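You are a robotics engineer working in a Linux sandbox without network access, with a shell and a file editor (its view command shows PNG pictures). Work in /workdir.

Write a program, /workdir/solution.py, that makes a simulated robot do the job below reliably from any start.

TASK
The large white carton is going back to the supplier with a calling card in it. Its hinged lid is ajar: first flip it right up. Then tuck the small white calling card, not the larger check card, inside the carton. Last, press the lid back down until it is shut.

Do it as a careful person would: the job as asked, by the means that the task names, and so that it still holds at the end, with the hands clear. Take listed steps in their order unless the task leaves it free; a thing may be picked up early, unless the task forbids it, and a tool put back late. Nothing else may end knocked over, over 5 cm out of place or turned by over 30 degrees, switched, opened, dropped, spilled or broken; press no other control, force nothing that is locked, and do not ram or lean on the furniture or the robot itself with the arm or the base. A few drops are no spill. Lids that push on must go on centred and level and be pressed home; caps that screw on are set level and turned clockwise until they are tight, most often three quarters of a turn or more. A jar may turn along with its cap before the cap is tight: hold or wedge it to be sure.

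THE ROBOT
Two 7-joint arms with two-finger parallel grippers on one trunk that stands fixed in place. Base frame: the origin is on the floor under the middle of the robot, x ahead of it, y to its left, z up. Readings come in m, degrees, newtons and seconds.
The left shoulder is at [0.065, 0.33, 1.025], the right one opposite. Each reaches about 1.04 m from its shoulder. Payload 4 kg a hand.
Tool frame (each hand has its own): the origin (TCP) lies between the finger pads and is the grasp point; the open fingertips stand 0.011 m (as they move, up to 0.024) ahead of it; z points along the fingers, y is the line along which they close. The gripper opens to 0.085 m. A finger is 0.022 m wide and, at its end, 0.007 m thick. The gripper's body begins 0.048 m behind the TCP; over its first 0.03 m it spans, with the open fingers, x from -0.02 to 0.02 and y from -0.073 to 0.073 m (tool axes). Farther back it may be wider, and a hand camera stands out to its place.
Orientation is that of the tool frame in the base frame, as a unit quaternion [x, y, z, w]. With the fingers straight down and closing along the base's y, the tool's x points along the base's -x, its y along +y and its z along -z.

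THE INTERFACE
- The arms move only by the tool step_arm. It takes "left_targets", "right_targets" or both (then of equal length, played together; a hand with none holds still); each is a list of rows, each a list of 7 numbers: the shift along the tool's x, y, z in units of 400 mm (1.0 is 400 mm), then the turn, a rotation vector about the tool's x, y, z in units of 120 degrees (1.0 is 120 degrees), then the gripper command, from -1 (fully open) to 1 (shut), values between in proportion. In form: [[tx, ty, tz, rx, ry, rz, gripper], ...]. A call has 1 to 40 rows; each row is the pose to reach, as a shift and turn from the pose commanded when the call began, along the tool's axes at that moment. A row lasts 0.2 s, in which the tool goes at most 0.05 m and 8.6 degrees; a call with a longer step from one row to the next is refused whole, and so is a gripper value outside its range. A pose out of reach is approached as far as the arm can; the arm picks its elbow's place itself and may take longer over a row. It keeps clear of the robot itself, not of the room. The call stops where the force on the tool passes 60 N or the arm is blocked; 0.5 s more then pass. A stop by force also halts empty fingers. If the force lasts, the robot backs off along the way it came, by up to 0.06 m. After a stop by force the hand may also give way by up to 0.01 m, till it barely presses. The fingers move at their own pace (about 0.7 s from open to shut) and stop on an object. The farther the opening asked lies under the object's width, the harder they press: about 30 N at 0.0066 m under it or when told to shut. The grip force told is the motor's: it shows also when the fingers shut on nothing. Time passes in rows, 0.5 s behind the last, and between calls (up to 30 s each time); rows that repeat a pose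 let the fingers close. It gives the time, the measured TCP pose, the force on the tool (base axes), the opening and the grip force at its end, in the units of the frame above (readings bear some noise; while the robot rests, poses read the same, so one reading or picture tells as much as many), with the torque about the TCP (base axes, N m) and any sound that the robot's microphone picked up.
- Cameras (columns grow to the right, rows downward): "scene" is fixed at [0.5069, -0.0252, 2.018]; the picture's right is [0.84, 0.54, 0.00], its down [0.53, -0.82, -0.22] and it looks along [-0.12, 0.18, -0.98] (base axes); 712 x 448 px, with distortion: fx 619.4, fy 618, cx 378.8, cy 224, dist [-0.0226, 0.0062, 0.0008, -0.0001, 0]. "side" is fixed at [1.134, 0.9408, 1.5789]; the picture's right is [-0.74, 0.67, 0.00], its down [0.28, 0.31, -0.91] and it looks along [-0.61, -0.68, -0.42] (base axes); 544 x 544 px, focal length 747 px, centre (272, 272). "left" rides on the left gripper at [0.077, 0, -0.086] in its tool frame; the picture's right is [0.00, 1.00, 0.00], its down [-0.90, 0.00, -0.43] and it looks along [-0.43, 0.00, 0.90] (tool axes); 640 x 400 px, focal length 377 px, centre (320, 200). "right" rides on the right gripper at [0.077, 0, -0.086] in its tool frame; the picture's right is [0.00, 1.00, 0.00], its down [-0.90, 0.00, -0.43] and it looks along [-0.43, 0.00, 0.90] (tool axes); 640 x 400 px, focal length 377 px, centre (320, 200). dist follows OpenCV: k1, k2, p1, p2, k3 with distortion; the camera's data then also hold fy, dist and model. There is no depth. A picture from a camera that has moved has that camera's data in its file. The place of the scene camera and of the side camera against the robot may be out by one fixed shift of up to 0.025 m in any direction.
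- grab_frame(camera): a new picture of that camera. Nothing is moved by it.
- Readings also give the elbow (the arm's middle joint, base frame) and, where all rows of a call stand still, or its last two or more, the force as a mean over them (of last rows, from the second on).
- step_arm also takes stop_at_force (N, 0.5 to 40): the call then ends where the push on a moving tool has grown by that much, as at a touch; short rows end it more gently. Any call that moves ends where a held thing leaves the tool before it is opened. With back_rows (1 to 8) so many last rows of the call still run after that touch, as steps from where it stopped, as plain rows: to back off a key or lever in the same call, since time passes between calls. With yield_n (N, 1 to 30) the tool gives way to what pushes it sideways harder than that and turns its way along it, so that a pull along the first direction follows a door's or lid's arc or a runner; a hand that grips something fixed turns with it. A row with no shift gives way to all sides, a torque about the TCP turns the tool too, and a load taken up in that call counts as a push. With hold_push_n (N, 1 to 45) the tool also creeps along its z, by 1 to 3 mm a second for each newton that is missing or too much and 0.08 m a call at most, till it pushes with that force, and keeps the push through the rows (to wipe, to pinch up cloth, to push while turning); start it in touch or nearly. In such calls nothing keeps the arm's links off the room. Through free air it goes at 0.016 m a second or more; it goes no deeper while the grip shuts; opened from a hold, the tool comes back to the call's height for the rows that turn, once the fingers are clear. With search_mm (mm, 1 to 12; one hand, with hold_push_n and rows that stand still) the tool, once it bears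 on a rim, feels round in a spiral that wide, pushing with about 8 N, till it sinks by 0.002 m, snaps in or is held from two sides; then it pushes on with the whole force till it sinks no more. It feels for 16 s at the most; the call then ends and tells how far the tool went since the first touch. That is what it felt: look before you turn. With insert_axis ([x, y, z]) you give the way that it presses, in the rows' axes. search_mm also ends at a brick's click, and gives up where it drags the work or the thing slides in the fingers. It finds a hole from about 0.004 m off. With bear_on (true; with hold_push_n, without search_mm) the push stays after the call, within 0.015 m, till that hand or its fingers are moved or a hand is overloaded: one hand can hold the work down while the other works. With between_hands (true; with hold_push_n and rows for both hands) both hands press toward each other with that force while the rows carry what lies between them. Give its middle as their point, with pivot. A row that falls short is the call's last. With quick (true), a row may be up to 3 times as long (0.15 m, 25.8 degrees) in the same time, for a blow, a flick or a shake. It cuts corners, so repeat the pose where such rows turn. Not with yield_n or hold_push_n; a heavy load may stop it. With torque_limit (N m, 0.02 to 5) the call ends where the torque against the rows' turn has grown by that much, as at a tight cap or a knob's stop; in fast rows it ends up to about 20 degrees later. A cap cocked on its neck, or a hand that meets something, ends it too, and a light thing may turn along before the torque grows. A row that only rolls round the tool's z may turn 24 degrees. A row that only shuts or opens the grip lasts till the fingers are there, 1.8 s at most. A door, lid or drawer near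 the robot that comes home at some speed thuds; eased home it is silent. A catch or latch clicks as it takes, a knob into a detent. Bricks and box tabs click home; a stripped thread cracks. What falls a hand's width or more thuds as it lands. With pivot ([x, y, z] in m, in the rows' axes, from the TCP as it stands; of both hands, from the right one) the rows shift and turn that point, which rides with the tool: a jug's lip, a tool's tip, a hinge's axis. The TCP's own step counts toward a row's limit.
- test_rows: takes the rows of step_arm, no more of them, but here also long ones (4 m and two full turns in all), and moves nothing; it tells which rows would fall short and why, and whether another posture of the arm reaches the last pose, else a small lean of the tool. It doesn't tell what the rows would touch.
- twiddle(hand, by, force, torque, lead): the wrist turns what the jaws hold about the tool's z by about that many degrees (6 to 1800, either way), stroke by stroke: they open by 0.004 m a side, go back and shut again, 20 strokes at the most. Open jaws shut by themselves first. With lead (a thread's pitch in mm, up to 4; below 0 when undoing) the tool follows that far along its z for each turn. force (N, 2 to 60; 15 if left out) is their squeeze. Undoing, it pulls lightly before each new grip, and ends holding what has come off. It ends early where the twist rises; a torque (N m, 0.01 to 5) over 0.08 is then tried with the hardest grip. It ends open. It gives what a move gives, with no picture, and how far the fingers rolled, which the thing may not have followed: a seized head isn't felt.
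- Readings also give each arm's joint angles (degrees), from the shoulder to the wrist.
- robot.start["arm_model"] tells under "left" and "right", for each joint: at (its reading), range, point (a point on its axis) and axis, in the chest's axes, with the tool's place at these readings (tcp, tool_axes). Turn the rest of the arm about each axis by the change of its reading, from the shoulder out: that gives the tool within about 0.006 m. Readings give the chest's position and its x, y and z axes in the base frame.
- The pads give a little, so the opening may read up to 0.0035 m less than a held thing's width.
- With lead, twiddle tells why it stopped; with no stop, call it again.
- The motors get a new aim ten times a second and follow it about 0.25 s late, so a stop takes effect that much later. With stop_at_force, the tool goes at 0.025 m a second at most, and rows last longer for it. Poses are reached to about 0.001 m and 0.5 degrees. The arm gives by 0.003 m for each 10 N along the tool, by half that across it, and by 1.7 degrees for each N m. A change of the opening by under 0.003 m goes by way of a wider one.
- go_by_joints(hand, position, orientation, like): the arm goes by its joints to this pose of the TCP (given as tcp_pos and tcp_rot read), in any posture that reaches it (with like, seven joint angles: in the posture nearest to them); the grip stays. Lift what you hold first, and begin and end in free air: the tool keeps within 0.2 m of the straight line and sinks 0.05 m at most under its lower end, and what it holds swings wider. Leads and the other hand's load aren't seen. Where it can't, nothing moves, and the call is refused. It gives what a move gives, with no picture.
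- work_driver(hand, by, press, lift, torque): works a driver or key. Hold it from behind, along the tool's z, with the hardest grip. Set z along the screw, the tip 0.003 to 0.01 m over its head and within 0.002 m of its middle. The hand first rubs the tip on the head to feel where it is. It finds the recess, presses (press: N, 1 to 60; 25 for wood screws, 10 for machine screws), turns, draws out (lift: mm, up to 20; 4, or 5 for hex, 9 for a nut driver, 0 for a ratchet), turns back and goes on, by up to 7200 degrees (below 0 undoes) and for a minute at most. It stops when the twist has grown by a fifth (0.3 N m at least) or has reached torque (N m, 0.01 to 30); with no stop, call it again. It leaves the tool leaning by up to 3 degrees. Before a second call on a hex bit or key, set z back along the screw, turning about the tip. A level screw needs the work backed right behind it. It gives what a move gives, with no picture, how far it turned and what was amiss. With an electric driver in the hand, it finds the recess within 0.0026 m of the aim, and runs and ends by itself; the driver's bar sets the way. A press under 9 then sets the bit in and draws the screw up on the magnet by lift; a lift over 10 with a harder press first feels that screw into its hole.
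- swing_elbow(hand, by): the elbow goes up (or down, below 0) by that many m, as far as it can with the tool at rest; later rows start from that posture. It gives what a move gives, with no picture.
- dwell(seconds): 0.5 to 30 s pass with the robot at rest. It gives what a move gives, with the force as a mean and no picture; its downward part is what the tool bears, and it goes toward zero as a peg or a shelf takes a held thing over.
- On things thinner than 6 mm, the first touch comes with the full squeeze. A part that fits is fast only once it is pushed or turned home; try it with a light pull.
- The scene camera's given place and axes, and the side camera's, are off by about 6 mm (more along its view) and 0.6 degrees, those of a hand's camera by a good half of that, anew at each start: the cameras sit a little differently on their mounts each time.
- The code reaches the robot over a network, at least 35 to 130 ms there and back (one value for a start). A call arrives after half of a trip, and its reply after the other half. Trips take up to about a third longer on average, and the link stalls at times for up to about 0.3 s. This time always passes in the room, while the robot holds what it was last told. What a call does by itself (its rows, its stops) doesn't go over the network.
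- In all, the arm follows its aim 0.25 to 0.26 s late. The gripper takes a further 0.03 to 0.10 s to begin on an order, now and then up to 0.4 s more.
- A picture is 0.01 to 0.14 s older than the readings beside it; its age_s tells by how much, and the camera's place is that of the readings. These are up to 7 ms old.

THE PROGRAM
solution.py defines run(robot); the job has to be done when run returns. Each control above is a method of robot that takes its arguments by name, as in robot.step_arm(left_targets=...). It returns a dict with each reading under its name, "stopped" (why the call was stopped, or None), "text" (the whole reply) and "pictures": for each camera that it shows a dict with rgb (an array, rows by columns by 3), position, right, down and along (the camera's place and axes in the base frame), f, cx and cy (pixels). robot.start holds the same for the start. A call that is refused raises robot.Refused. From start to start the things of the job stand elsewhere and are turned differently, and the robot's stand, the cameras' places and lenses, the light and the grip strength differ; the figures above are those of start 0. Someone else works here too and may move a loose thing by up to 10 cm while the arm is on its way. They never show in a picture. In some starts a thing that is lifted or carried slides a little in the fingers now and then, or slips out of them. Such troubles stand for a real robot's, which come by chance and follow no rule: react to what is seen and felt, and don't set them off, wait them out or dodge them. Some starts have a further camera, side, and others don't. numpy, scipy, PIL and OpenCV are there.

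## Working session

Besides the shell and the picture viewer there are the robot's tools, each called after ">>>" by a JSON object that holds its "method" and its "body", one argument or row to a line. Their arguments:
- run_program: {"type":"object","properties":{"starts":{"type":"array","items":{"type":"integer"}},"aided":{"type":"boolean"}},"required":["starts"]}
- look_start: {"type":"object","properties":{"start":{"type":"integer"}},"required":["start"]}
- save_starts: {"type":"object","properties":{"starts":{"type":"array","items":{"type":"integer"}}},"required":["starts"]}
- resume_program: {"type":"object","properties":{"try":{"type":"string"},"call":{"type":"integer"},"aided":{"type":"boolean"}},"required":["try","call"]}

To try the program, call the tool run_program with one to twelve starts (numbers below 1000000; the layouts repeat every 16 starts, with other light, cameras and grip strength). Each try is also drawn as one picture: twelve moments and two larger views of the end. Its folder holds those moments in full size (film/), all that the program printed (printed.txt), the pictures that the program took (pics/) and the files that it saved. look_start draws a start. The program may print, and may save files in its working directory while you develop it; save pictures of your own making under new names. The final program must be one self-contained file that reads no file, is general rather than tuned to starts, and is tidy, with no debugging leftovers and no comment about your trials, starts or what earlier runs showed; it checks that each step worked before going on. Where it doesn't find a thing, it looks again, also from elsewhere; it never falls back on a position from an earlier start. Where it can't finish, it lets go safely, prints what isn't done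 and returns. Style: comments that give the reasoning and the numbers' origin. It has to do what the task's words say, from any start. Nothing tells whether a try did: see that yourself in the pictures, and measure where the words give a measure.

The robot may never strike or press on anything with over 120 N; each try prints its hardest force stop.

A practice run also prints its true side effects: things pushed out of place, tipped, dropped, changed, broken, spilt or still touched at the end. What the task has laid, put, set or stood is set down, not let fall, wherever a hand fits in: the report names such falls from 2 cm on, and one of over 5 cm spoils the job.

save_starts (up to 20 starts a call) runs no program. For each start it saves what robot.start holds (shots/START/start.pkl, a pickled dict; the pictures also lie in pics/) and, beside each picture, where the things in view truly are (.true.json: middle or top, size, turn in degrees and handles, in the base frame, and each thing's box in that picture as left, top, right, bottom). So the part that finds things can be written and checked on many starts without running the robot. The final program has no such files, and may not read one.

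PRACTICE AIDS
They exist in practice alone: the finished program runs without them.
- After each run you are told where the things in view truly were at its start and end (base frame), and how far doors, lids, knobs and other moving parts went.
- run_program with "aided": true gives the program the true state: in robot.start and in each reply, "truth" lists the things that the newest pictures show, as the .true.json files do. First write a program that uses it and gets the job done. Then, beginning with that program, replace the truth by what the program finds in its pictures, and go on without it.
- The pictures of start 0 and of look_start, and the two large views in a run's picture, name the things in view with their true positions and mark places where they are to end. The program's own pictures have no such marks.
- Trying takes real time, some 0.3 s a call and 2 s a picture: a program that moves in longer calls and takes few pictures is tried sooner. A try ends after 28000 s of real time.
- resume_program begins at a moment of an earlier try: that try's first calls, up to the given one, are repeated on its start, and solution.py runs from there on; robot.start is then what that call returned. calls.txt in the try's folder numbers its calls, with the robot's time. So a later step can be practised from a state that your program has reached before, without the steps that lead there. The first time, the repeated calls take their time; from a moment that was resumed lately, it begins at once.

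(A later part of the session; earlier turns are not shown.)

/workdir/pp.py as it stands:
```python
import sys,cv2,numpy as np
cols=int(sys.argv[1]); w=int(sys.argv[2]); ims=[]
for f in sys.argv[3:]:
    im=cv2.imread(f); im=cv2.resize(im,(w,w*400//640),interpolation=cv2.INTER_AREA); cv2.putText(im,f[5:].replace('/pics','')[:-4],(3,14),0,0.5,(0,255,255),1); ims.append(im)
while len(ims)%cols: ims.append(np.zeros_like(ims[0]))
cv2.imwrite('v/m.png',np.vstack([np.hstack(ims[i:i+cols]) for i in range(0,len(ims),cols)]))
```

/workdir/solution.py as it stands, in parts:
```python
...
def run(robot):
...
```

View /workdir/v/m.png

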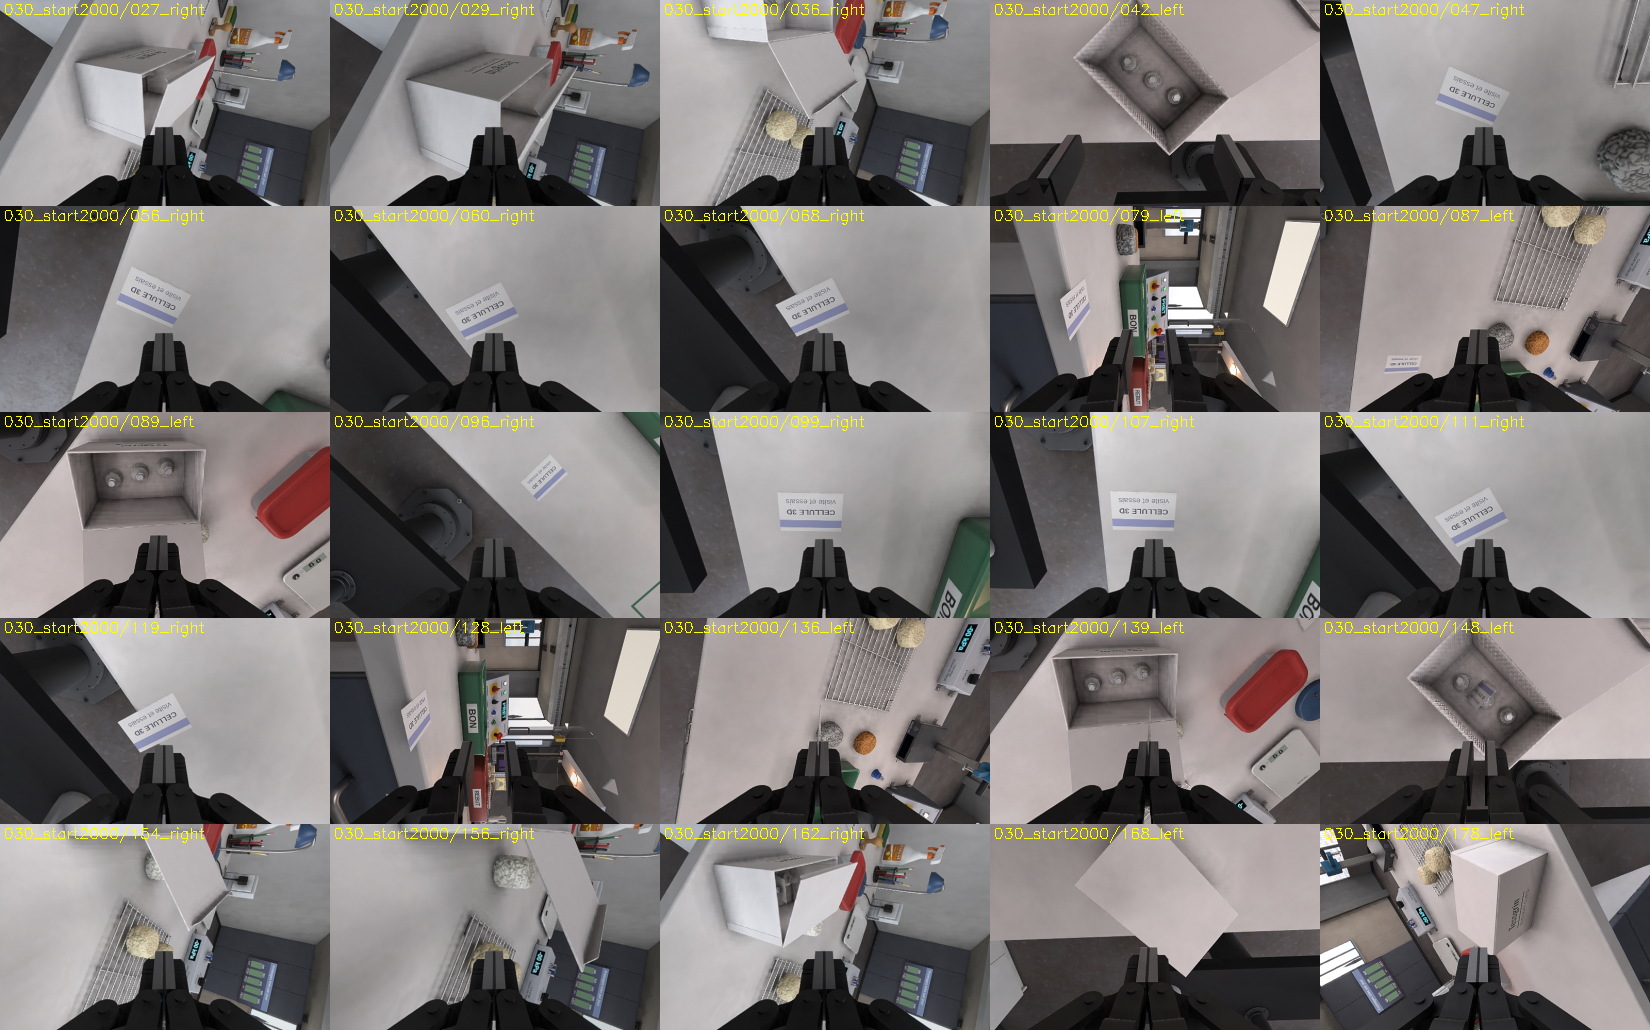

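>>> {"method": "run_program", "body": {
  "starts": [2012,2013,2014,2015,31416,52101,77777,123458,400003,654324,808085,999990]
}}

```text
start 2012: the program ran to its end; ended at 230 s after 109 calls; force stops 0; side effects: none; picture: runs/031_start2012/film.png
truly, at the start (base frame, m): large white carton lid middle [0.467, 0.029, 1.059], turned to 19.1 degrees (shut 0.0, open 150.0); calling card middle [0.495, -0.174, 0.93], turned 10.0 degrees; large white carton top [0.466, 0.029, 0.934], turned -105.0 degrees; large white carton middle [0.466, 0.029, 0.985], turned -105.0 degrees; suction cup middle [0.47, 0.074, 0.953], turned -149.0 degrees; suction cup middle [0.466, 0.029, 0.953], turned -149.0 degrees; suction cup middle [0.462, -0.017, 0.953], turned -149.0 degrees; round dummy cheese middle [0.688, 0.14, 0.963], turned -90.0 degrees; ash grey dummy cheese middle [0.673, -0.135, 0.947], turned -90.0 degrees
truly, at the end (base frame, m): large white carton lid middle [0.464, 0.03, 1.042], turned to -0.0 degrees (shut 0.0, open 150.0); calling card middle [0.466, 0.019, 0.961], turned -106.0 degrees
truly, parts that move: large white carton lid turns from 0 (shut) to 150 (open) degrees: 19.1 at the start, -0 to 147.2 on the way, -0 at the end; top right drawer slides from 0 (shut) to 380 (open) mm: 0 at the start, 0 to 0 on the way, 0 at the end; second right drawer slides from 0 (shut) to 380 (open) mm: 0 at the start, 0 to 0 on the way, 0 at the end
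Done: the card is in the carton and its lid is shut.

start 2013: the program ran to its end; ended at 327 s after 146 calls; force stops 0; side effects: none; picture: runs/031_start2013/film.png
truly, at the start (base frame, m): large white carton lid middle [0.514, -0.079, 1.059], turned to 19.1 degrees (shut 0.0, open 150.0); calling card middle [0.559, -0.25, 0.93], turned -81.0 degrees; large white carton top [0.514, -0.078, 0.934], turned -176.0 degrees; large white carton middle [0.514, -0.078, 0.985], turned -176.0 degrees; suction cup middle [0.47, -0.089, 0.953], turned 140.0 degrees; suction cup middle [0.514, -0.078, 0.953], turned 140.0 degrees; suction cup middle [0.558, -0.067, 0.953], turned 140.0 degrees; round dummy cheese middle [0.686, 0.14, 0.963], turned -90.0 degrees
truly, at the end (base frame, m): large white carton lid middle [0.515, -0.076, 1.042], turned to -0.0 degrees (shut 0.0, open 150.0); calling card middle [0.525, -0.077, 0.962], turned -176.0 degrees
truly, parts that move: large white carton lid turns from 0 (shut) to 150 (open) degrees: 19.1 at the start, -0 to 146.9 on the way, -0 at the end; top right drawer slides from 0 (shut) to 380 (open) mm: 0 at the start, 0 to 0 on the way, 0 at the end; second right drawer slides from 0 (shut) to 380 (open) mm: 0 at the start, 0 to 0 on the way, 0 at the end
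While trying to tuck the card in: the card is not where it was.
Done: the card is in the carton and its lid is shut.

start 2014: the program ran to its end; ended at 205 s after 101 calls; force stops 0; side effects: none; picture: runs/031_start2014/film.png
truly, at the start (base frame, m): large white carton lid middle [0.477, 0.361, 1.059], turned to 19.1 degrees (shut 0.0, open 150.0); calling card middle [0.492, -0.146, 0.93], turned -176.0 degrees; large white carton top [0.477, 0.36, 0.934], turned -8.0 degrees; pass tray middle [0.664, -0.26, 0.955], turned -90.0 degrees; undersized dummy cheese middle [0.664, -0.46, 0.947], turned -90.0 degrees; round dummy cheese middle [0.674, -0.215, 0.954], turned -90.0 degrees; suction cup middle [0.431, 0.359, 0.953], turned -52.0 degrees; large white carton middle [0.477, 0.36, 0.985], turned -8.0 degrees; reject tray middle [0.664, -0.5, 0.955], turned -90.0 degrees; top right drawer middle [0.579, -0.345, 0.798], slid to 0.0 (shut 0.0, open 0.38); suction cup middle [0.477, 0.36, 0.953], turned -52.0 degrees; ash grey dummy cheese middle [0.634, -0.085, 0.947], turned -90.0 degrees; suction cup middle [0.523, 0.361, 0.953], turned -52.0 degrees
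truly, at the end (base frame, m): large white carton lid middle [0.48, 0.359, 1.042], turned to -0.0 degrees (shut 0.0, open 150.0); calling card middle [0.49, 0.359, 0.962], turned 171.0 degrees; large white carton middle [0.48, 0.361, 0.985], turned -9.0 degrees; tall white dummy cheese middle [0.624, 0.34, 0.959], turned -90.0 degrees
truly, parts that move: large white carton lid turns from 0 (shut) to 150 (open) degrees: 19.1 at the start, -0 to 147.2 on the way, -0 at the end; top right drawer slides from 0 (shut) to 380 (open) mm: 0 at the start, 0 to 0 on the way, 0 at the end; top left drawer slides from 0 (shut) to 380 (open) mm: 0 at the start, 0 to 0 on the way, 0 at the end; second right drawer slides from 0 (shut) to 380 (open) mm: 0 at the start, 0 to 0 on the way, 0 at the end
Done: the card is in the carton and its lid is shut.

start 2015: the program ran to its end; ended at 224 s after 105 calls; force stops 0; side effects: none; picture: runs/031_start2015/film.png
truly, at the start (base frame, m): large white carton lid middle [0.576, 0.136, 1.059], turned to 19.1 degrees (shut 0.0, open 150.0); calling card middle [0.604, -0.112, 0.93], turned -111.0 degrees; large white carton middle [0.575, 0.136, 0.985], turned -56.0 degrees; suction cup middle [0.575, 0.136, 0.953], turned -100.0 degrees; suction cup middle [0.607, 0.103, 0.953], turned -100.0 degrees
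truly, at the end (base frame, m): large white carton lid middle [0.574, 0.134, 1.042], turned to -0.0 degrees (shut 0.0, open 150.0); calling card middle [0.583, 0.128, 0.961], turned 124.0 degrees
truly, parts that move: large white carton lid turns from 0 (shut) to 150 (open) degrees: 19.1 at the start, -0 to 147.1 on the way, -0 at the end; top right drawer slides from 0 (shut) to 380 (open) mm: 0 at the start, 0 to 0 on the way, 0 at the end
Done: the card is in the carton and its lid is shut.

start 31416: the program ran to its end; ended at 240 s after 114 calls; force stops 0; side effects: none; picture: runs/031_start31416/film.png
truly, at the start (base frame, m): large white carton lid middle [0.538, -0.084, 1.059], turned to 19.1 degrees (shut 0.0, open 150.0); calling card middle [0.566, -0.296, 0.93], turned -103.0 degrees; large white carton middle [0.537, -0.083, 0.985], turned -124.0 degrees; suction cup middle [0.537, -0.083, 0.953], turned -168.0 degrees; suction cup middle [0.518, -0.125, 0.953], turned -168.0 degrees; round dummy cheese middle [0.698, 0.14, 0.963], turned -90.0 degrees
truly, at the end (base frame, m): large white carton lid middle [0.537, -0.081, 1.042], turned to -0.0 degrees (shut 0.0, open 150.0); calling card middle [0.542, -0.099, 0.96], turned -114.0 degrees
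truly, parts that move: large white carton lid turns from 0 (shut) to 150 (open) degrees: 19.1 at the start, -0 to 148.1 on the way, -0 at the end; top right drawer slides from 0 (shut) to 380 (open) mm: 0 at the start, 0 to 0 on the way, 0 at the end; second right drawer slides from 0 (shut) to 380 (open) mm: 0 at the start, 0 to 0 on the way, 0 at the end
Done: the card is in the carton and its lid is shut.

start 52101: the program ran to its end; ended at 220 s after 103 calls; force stops 0; side effects: none; picture: runs/031_start52101/film.png
truly, at the start (base frame, m): large white carton lid middle [0.498, 0.07, 1.059], turned to 19.1 degrees (shut 0.0, open 150.0); calling card middle [0.561, -0.306, 0.93], turned 63.0 degrees; large white carton middle [0.497, 0.07, 0.985], turned -84.0 degrees; suction cup middle [0.484, 0.114, 0.953], turned -128.0 degrees; suction cup middle [0.497, 0.07, 0.953], turned -128.0 degrees; suction cup middle [0.51, 0.026, 0.953], turned -128.0 degrees; tall white dummy cheese middle [0.651, 0.24, 0.959], turned -90.0 degrees; round dummy cheese middle [0.676, 0.09, 0.963], turned -90.0 degrees; ash grey dummy cheese middle [0.661, -0.185, 0.947], turned -90.0 degrees
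truly, at the end (base frame, m): large white carton lid middle [0.496, 0.069, 1.042], turned to -0.0 degrees (shut 0.0, open 150.0); calling card middle [0.5, 0.059, 0.962], turned -84.0 degrees
truly, parts that move: large white carton lid turns from 0 (shut) to 150 (open) degrees: 19.1 at the start, -0 to 147.1 on the way, -0 at the end; top right drawer slides from 0 (shut) to 380 (open) mm: 0 at the start, 0 to 0 on the way, 0 at the end; second right drawer slides from 0 (shut) to 380 (open) mm: 0 at the start, 0 to 0 on the way, 0 at the end
Done: the card is in the carton and its lid is shut.

start 77777: the program ran to its end; ended at 267 s after 124 calls; force stops 0; side effects: none; picture: runs/031_start77777/film.png
truly, at the start (base frame, m): large white carton lid middle [0.601, 0.162, 1.059], turned to 19.1 degrees (shut 0.0, open 150.0); calling card middle [0.688, -0.189, 0.93], turned 160.0 degrees; large white carton middle [0.601, 0.163, 0.985], turned -153.0 degrees; suction cup middle [0.601, 0.163, 0.953], turned 163.0 degrees; suction cup middle [0.637, 0.191, 0.953], turned 163.0 degrees
truly, at the end (base frame, m): large white carton lid middle [0.601, 0.164, 1.042], turned to -0.0 degrees (shut 0.0, open 150.0); calling card middle [0.617, 0.158, 0.96], turned -160.0 degrees
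truly, parts that move: large white carton lid turns from 0 (shut) to 150 (open) degrees: 19.1 at the start, -0 to 148.3 on the way, -0 at the end; top right drawer slides from 0 (shut) to 380 (open) mm: 0 at the start, 0 to 0 on the way, 0 at the end
While trying to tuck the card in: the card is not where it was.
Done: the card is in the carton and its lid is shut.

start 123458: the program ran to its end; ended at 245 s after 111 calls; force stops 0; side effects: none; picture: runs/031_start123458/film.png
truly, at the start (base frame, m): large white carton lid middle [0.543, 0.338, 1.059], turned to 19.1 degrees (shut 0.0, open 150.0); calling card middle [0.471, -0.056, 0.93], turned 75.0 degrees; large white carton middle [0.542, 0.338, 0.985], turned -87.0 degrees; suction cup middle [0.552, 0.293, 0.953], turned -131.0 degrees; pass tray middle [0.744, -0.31, 0.955], turned -90.0 degrees; top right drawer middle [0.629, -0.395, 0.798], slid to 0.0 (shut 0.0, open 0.38); ash grey dummy cheese middle [0.714, -0.135, 0.947], turned -90.0 degrees
truly, at the end (base frame, m): large white carton lid middle [0.54, 0.34, 1.042], turned to -0.0 degrees (shut 0.0, open 150.0); calling card middle [0.542, 0.351, 0.961], turned 94.0 degrees; large white carton middle [0.542, 0.34, 0.985], turned -87.0 degrees
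truly, parts that move: large white carton lid turns from 0 (shut) to 150 (open) degrees: 19.1 at the start, -0 to 148.4 on the way, -0 at the end; top right drawer slides from 0 (shut) to 380 (open) mm: 0 at the start, 0 to 0 on the way, 0 at the end; bench scale tare button slides from 0 (shut) to 2 (open) mm: -0 at the start, -0 to -0 on the way, -0 at the end
Done: the card is in the carton and its lid is shut.

start 400003: the program ran to its end; ended at 222 s after 107 calls; force stops 0; side effects: none; picture: runs/031_start400003/film.png
truly, at the start (base frame, m): large white carton lid middle [0.507, 0.175, 1.059], turned to 19.1 degrees (shut 0.0, open 150.0); calling card middle [0.48, -0.129, 0.93], turned 19.0 degrees; large white carton top [0.507, 0.174, 0.934], turned -1.0 degrees; suction cup middle [0.462, 0.167, 0.953], turned -45.0 degrees; large white carton middle [0.507, 0.174, 0.985], turned -1.0 degrees; suction cup middle [0.507, 0.174, 0.953], turned -45.0 degrees; suction cup middle [0.552, 0.181, 0.953], turned -45.0 degrees; ash grey dummy cheese middle [0.68, -0.135, 0.947], turned -90.0 degrees
truly, at the end (base frame, m): large white carton lid middle [0.51, 0.173, 1.042], turned to -0.0 degrees (shut 0.0, open 150.0); calling card middle [0.52, 0.178, 0.961], turned -1.0 degrees; large white carton middle [0.51, 0.175, 0.985], turned -1.0 degrees
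truly, parts that move: large white carton lid turns from 0 (shut) to 150 (open) degrees: 19.1 at the start, -0 to 145.7 on the way, -0 at the end; top right drawer slides from 0 (shut) to 380 (open) mm: 0 at the start, 0 to 0 on the way, 0 at the end; second right drawer slides from 0 (shut) to 380 (open) mm: 0 at the start, 0 to 0 on the way, 0 at the end
Done: the card is in the carton and its lid is shut.

start 654324: the program ran to its end; ended at 236 s after 114 calls; force stops 0; side effects: none; picture: runs/031_start654324/film.png
truly, at the start (base frame, m): large white carton lid middle [0.6, 0.107, 1.059], turned to 19.1 degrees (shut 0.0, open 150.0); calling card middle [0.506, -0.137, 0.93], turned -62.0 degrees; large white carton middle [0.599, 0.108, 0.985], turned -120.0 degrees; suction cup middle [0.615, 0.151, 0.953], turned -164.0 degrees
truly, at the end (base frame, m): large white carton lid middle [0.6, 0.109, 1.042], turned to -0.0 degrees (shut 0.0, open 150.0); calling card middle [0.61, 0.091, 0.959], turned -105.0 degrees
truly, parts that move: large white carton lid turns from 0 (shut) to 150 (open) degrees: 19.1 at the start, -0 to 145.6 on the way, -0 at the end; top right drawer slides from 0 (shut) to 380 (open) mm: 0 at the start, 0 to 0 on the way, 0 at the end; second right drawer slides from 0 (shut) to 380 (open) mm: 0 at the start, 0 to 0 on the way, 0 at the end
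Done: the card is in the carton and its lid is shut.

start 808085: the program ran to its end; ended at 217 s after 103 calls; force stops 0; side effects: none; picture: runs/031_start808085/film.png
truly, at the start (base frame, m): large white carton lid middle [0.498, 0.07, 1.059], turned to 19.1 degrees (shut 0.0, open 150.0); calling card middle [0.561, -0.306, 0.93], turned 63.0 degrees; large white carton middle [0.497, 0.07, 0.985], turned -84.0 degrees; suction cup middle [0.484, 0.114, 0.953], turned -128.0 degrees; suction cup middle [0.497, 0.07, 0.953], turned -128.0 degrees; suction cup middle [0.51, 0.026, 0.953], turned -128.0 degrees; tall white dummy cheese middle [0.651, 0.24, 0.959], turned -90.0 degrees; ash grey dummy cheese middle [0.661, -0.185, 0.947], turned -90.0 degrees; round dummy cheese middle [0.676, 0.09, 0.963], turned -90.0 degrees
truly, at the end (base frame, m): large white carton lid middle [0.496, 0.069, 1.042], turned to -0.0 degrees (shut 0.0, open 150.0); calling card middle [0.5, 0.059, 0.961], turned -84.0 degrees
truly, parts that move: large white carton lid turns from 0 (shut) to 150 (open) degrees: 19.1 at the start, -0 to 147.5 on the way, -0 at the end; top right drawer slides from 0 (shut) to 380 (open) mm: 0 at the start, 0 to 0 on the way, 0 at the end
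Done: the card is in the carton and its lid is shut.

start 999990: the program ran to its end; ended at 280 s after 128 calls; force stops 0; side effects: none; picture: runs/031_start999990/film.png
truly, at the start (base frame, m): large white carton lid middle [0.534, 0.233, 1.059], turned to 19.1 degrees (shut 0.0, open 150.0); calling card middle [0.587, -0.291, 0.93], turned 167.0 degrees; large white carton top [0.534, 0.232, 0.934], turned -30.0 degrees; large white carton middle [0.534, 0.232, 0.985], turned -30.0 degrees; suction cup middle [0.534, 0.232, 0.953], turned -74.0 degrees; suction cup middle [0.577, 0.216, 0.953], turned -74.0 degrees
truly, at the end (base frame, m): large white carton lid middle [0.537, 0.229, 1.042], turned to -0.0 degrees (shut 0.0, open 150.0); calling card middle [0.547, 0.227, 0.962], turned 149.0 degrees; large white carton top [0.539, 0.231, 0.934], turned -31.0 degrees; suction cup middle [0.496, 0.247, 0.953], turned -75.0 degrees; large white carton middle [0.539, 0.231, 0.985], turned -31.0 degrees; suction cup middle [0.538, 0.231, 0.953], turned -75.0 degrees
truly, parts that move: large white carton lid turns from 0 (shut) to 150 (open) degrees: 19.1 at the start, -0 to 146.5 on the way, -0 at the end; top right drawer slides from 0 (shut) to 380 (open) mm: 0 at the start, 0 to 0 on the way, 0 at the end; top left drawer slides from 0 (shut) to 380 (open) mm: 0 at the start, 0 to 0 on the way, 0 at the end
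While trying to tuck the card in: the card is not where it was.
Done: the card is in the carton and its lid is shut.
```

```bash
cd /workdir; cmp solution.py runs/031_start999990/solution.py && echo same-as-run; grep -n -i -E 'truth|open\(|pickle|imread|imwrite|\.save|LOG\b|debug|trial|start [0-9]|earlier run|TODO|aided|sleep' solution.py; grep -n 'print(' solution.py; python - <<'E'
import glob,subprocess
out=[]
for s in ('2013','77777','999990'):
    fs=[f for f in sorted(glob.glob(f'runs/031_start{s}/pics/*.png')) if '/000_' not in f]
    out+=fs[8:14]
subprocess.run(['python','pp.py','6','290']+out)
E
```

```text
same-as-run
642:        self.tone = cv2.GaussianBlur(np.log(self.rgb.mean(2) + 15), (0, 0), 0.7)
710:        logs = cv2.GaussianBlur(np.log(self.rgb + 15), (0, 0), 1.0)
1838:                print(f"While trying to {what}: {hitch}.")
1870:    print("Not done: " + "; ".join(what for _, what, _ in steps) + "." if steps
```

View /workdir/v/m.png

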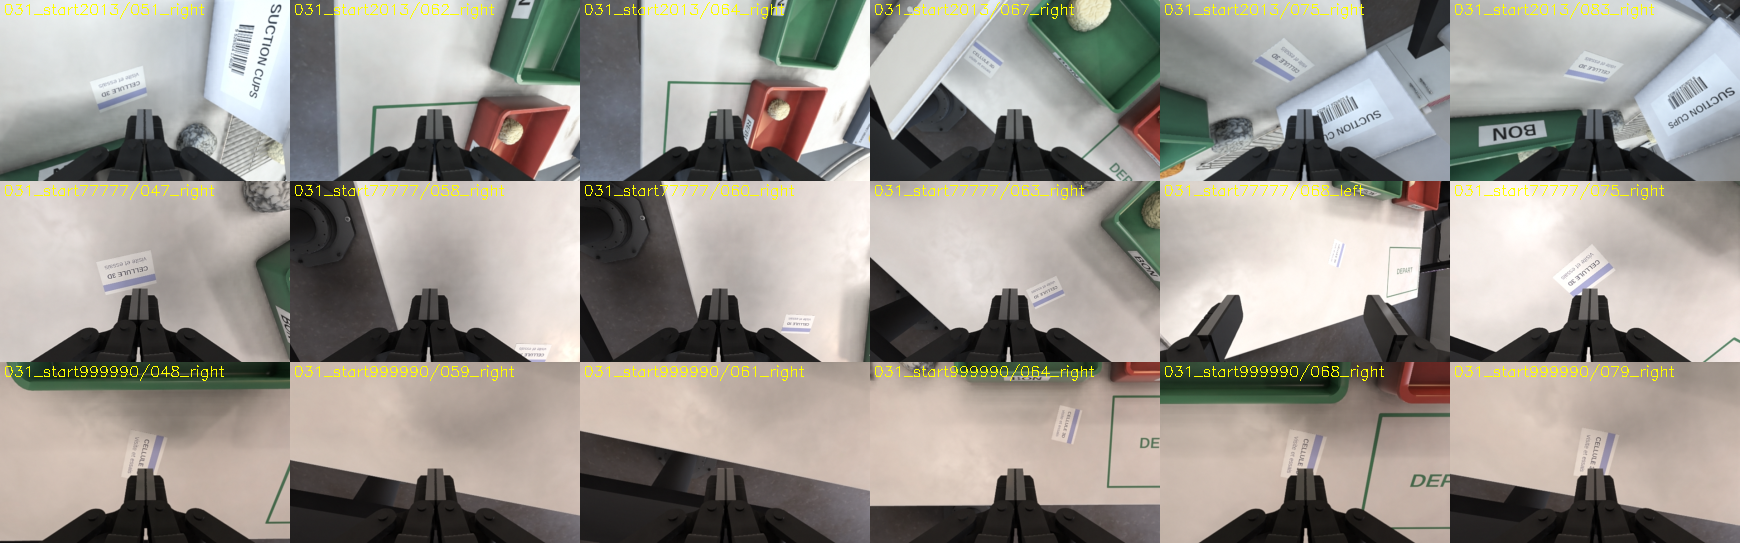

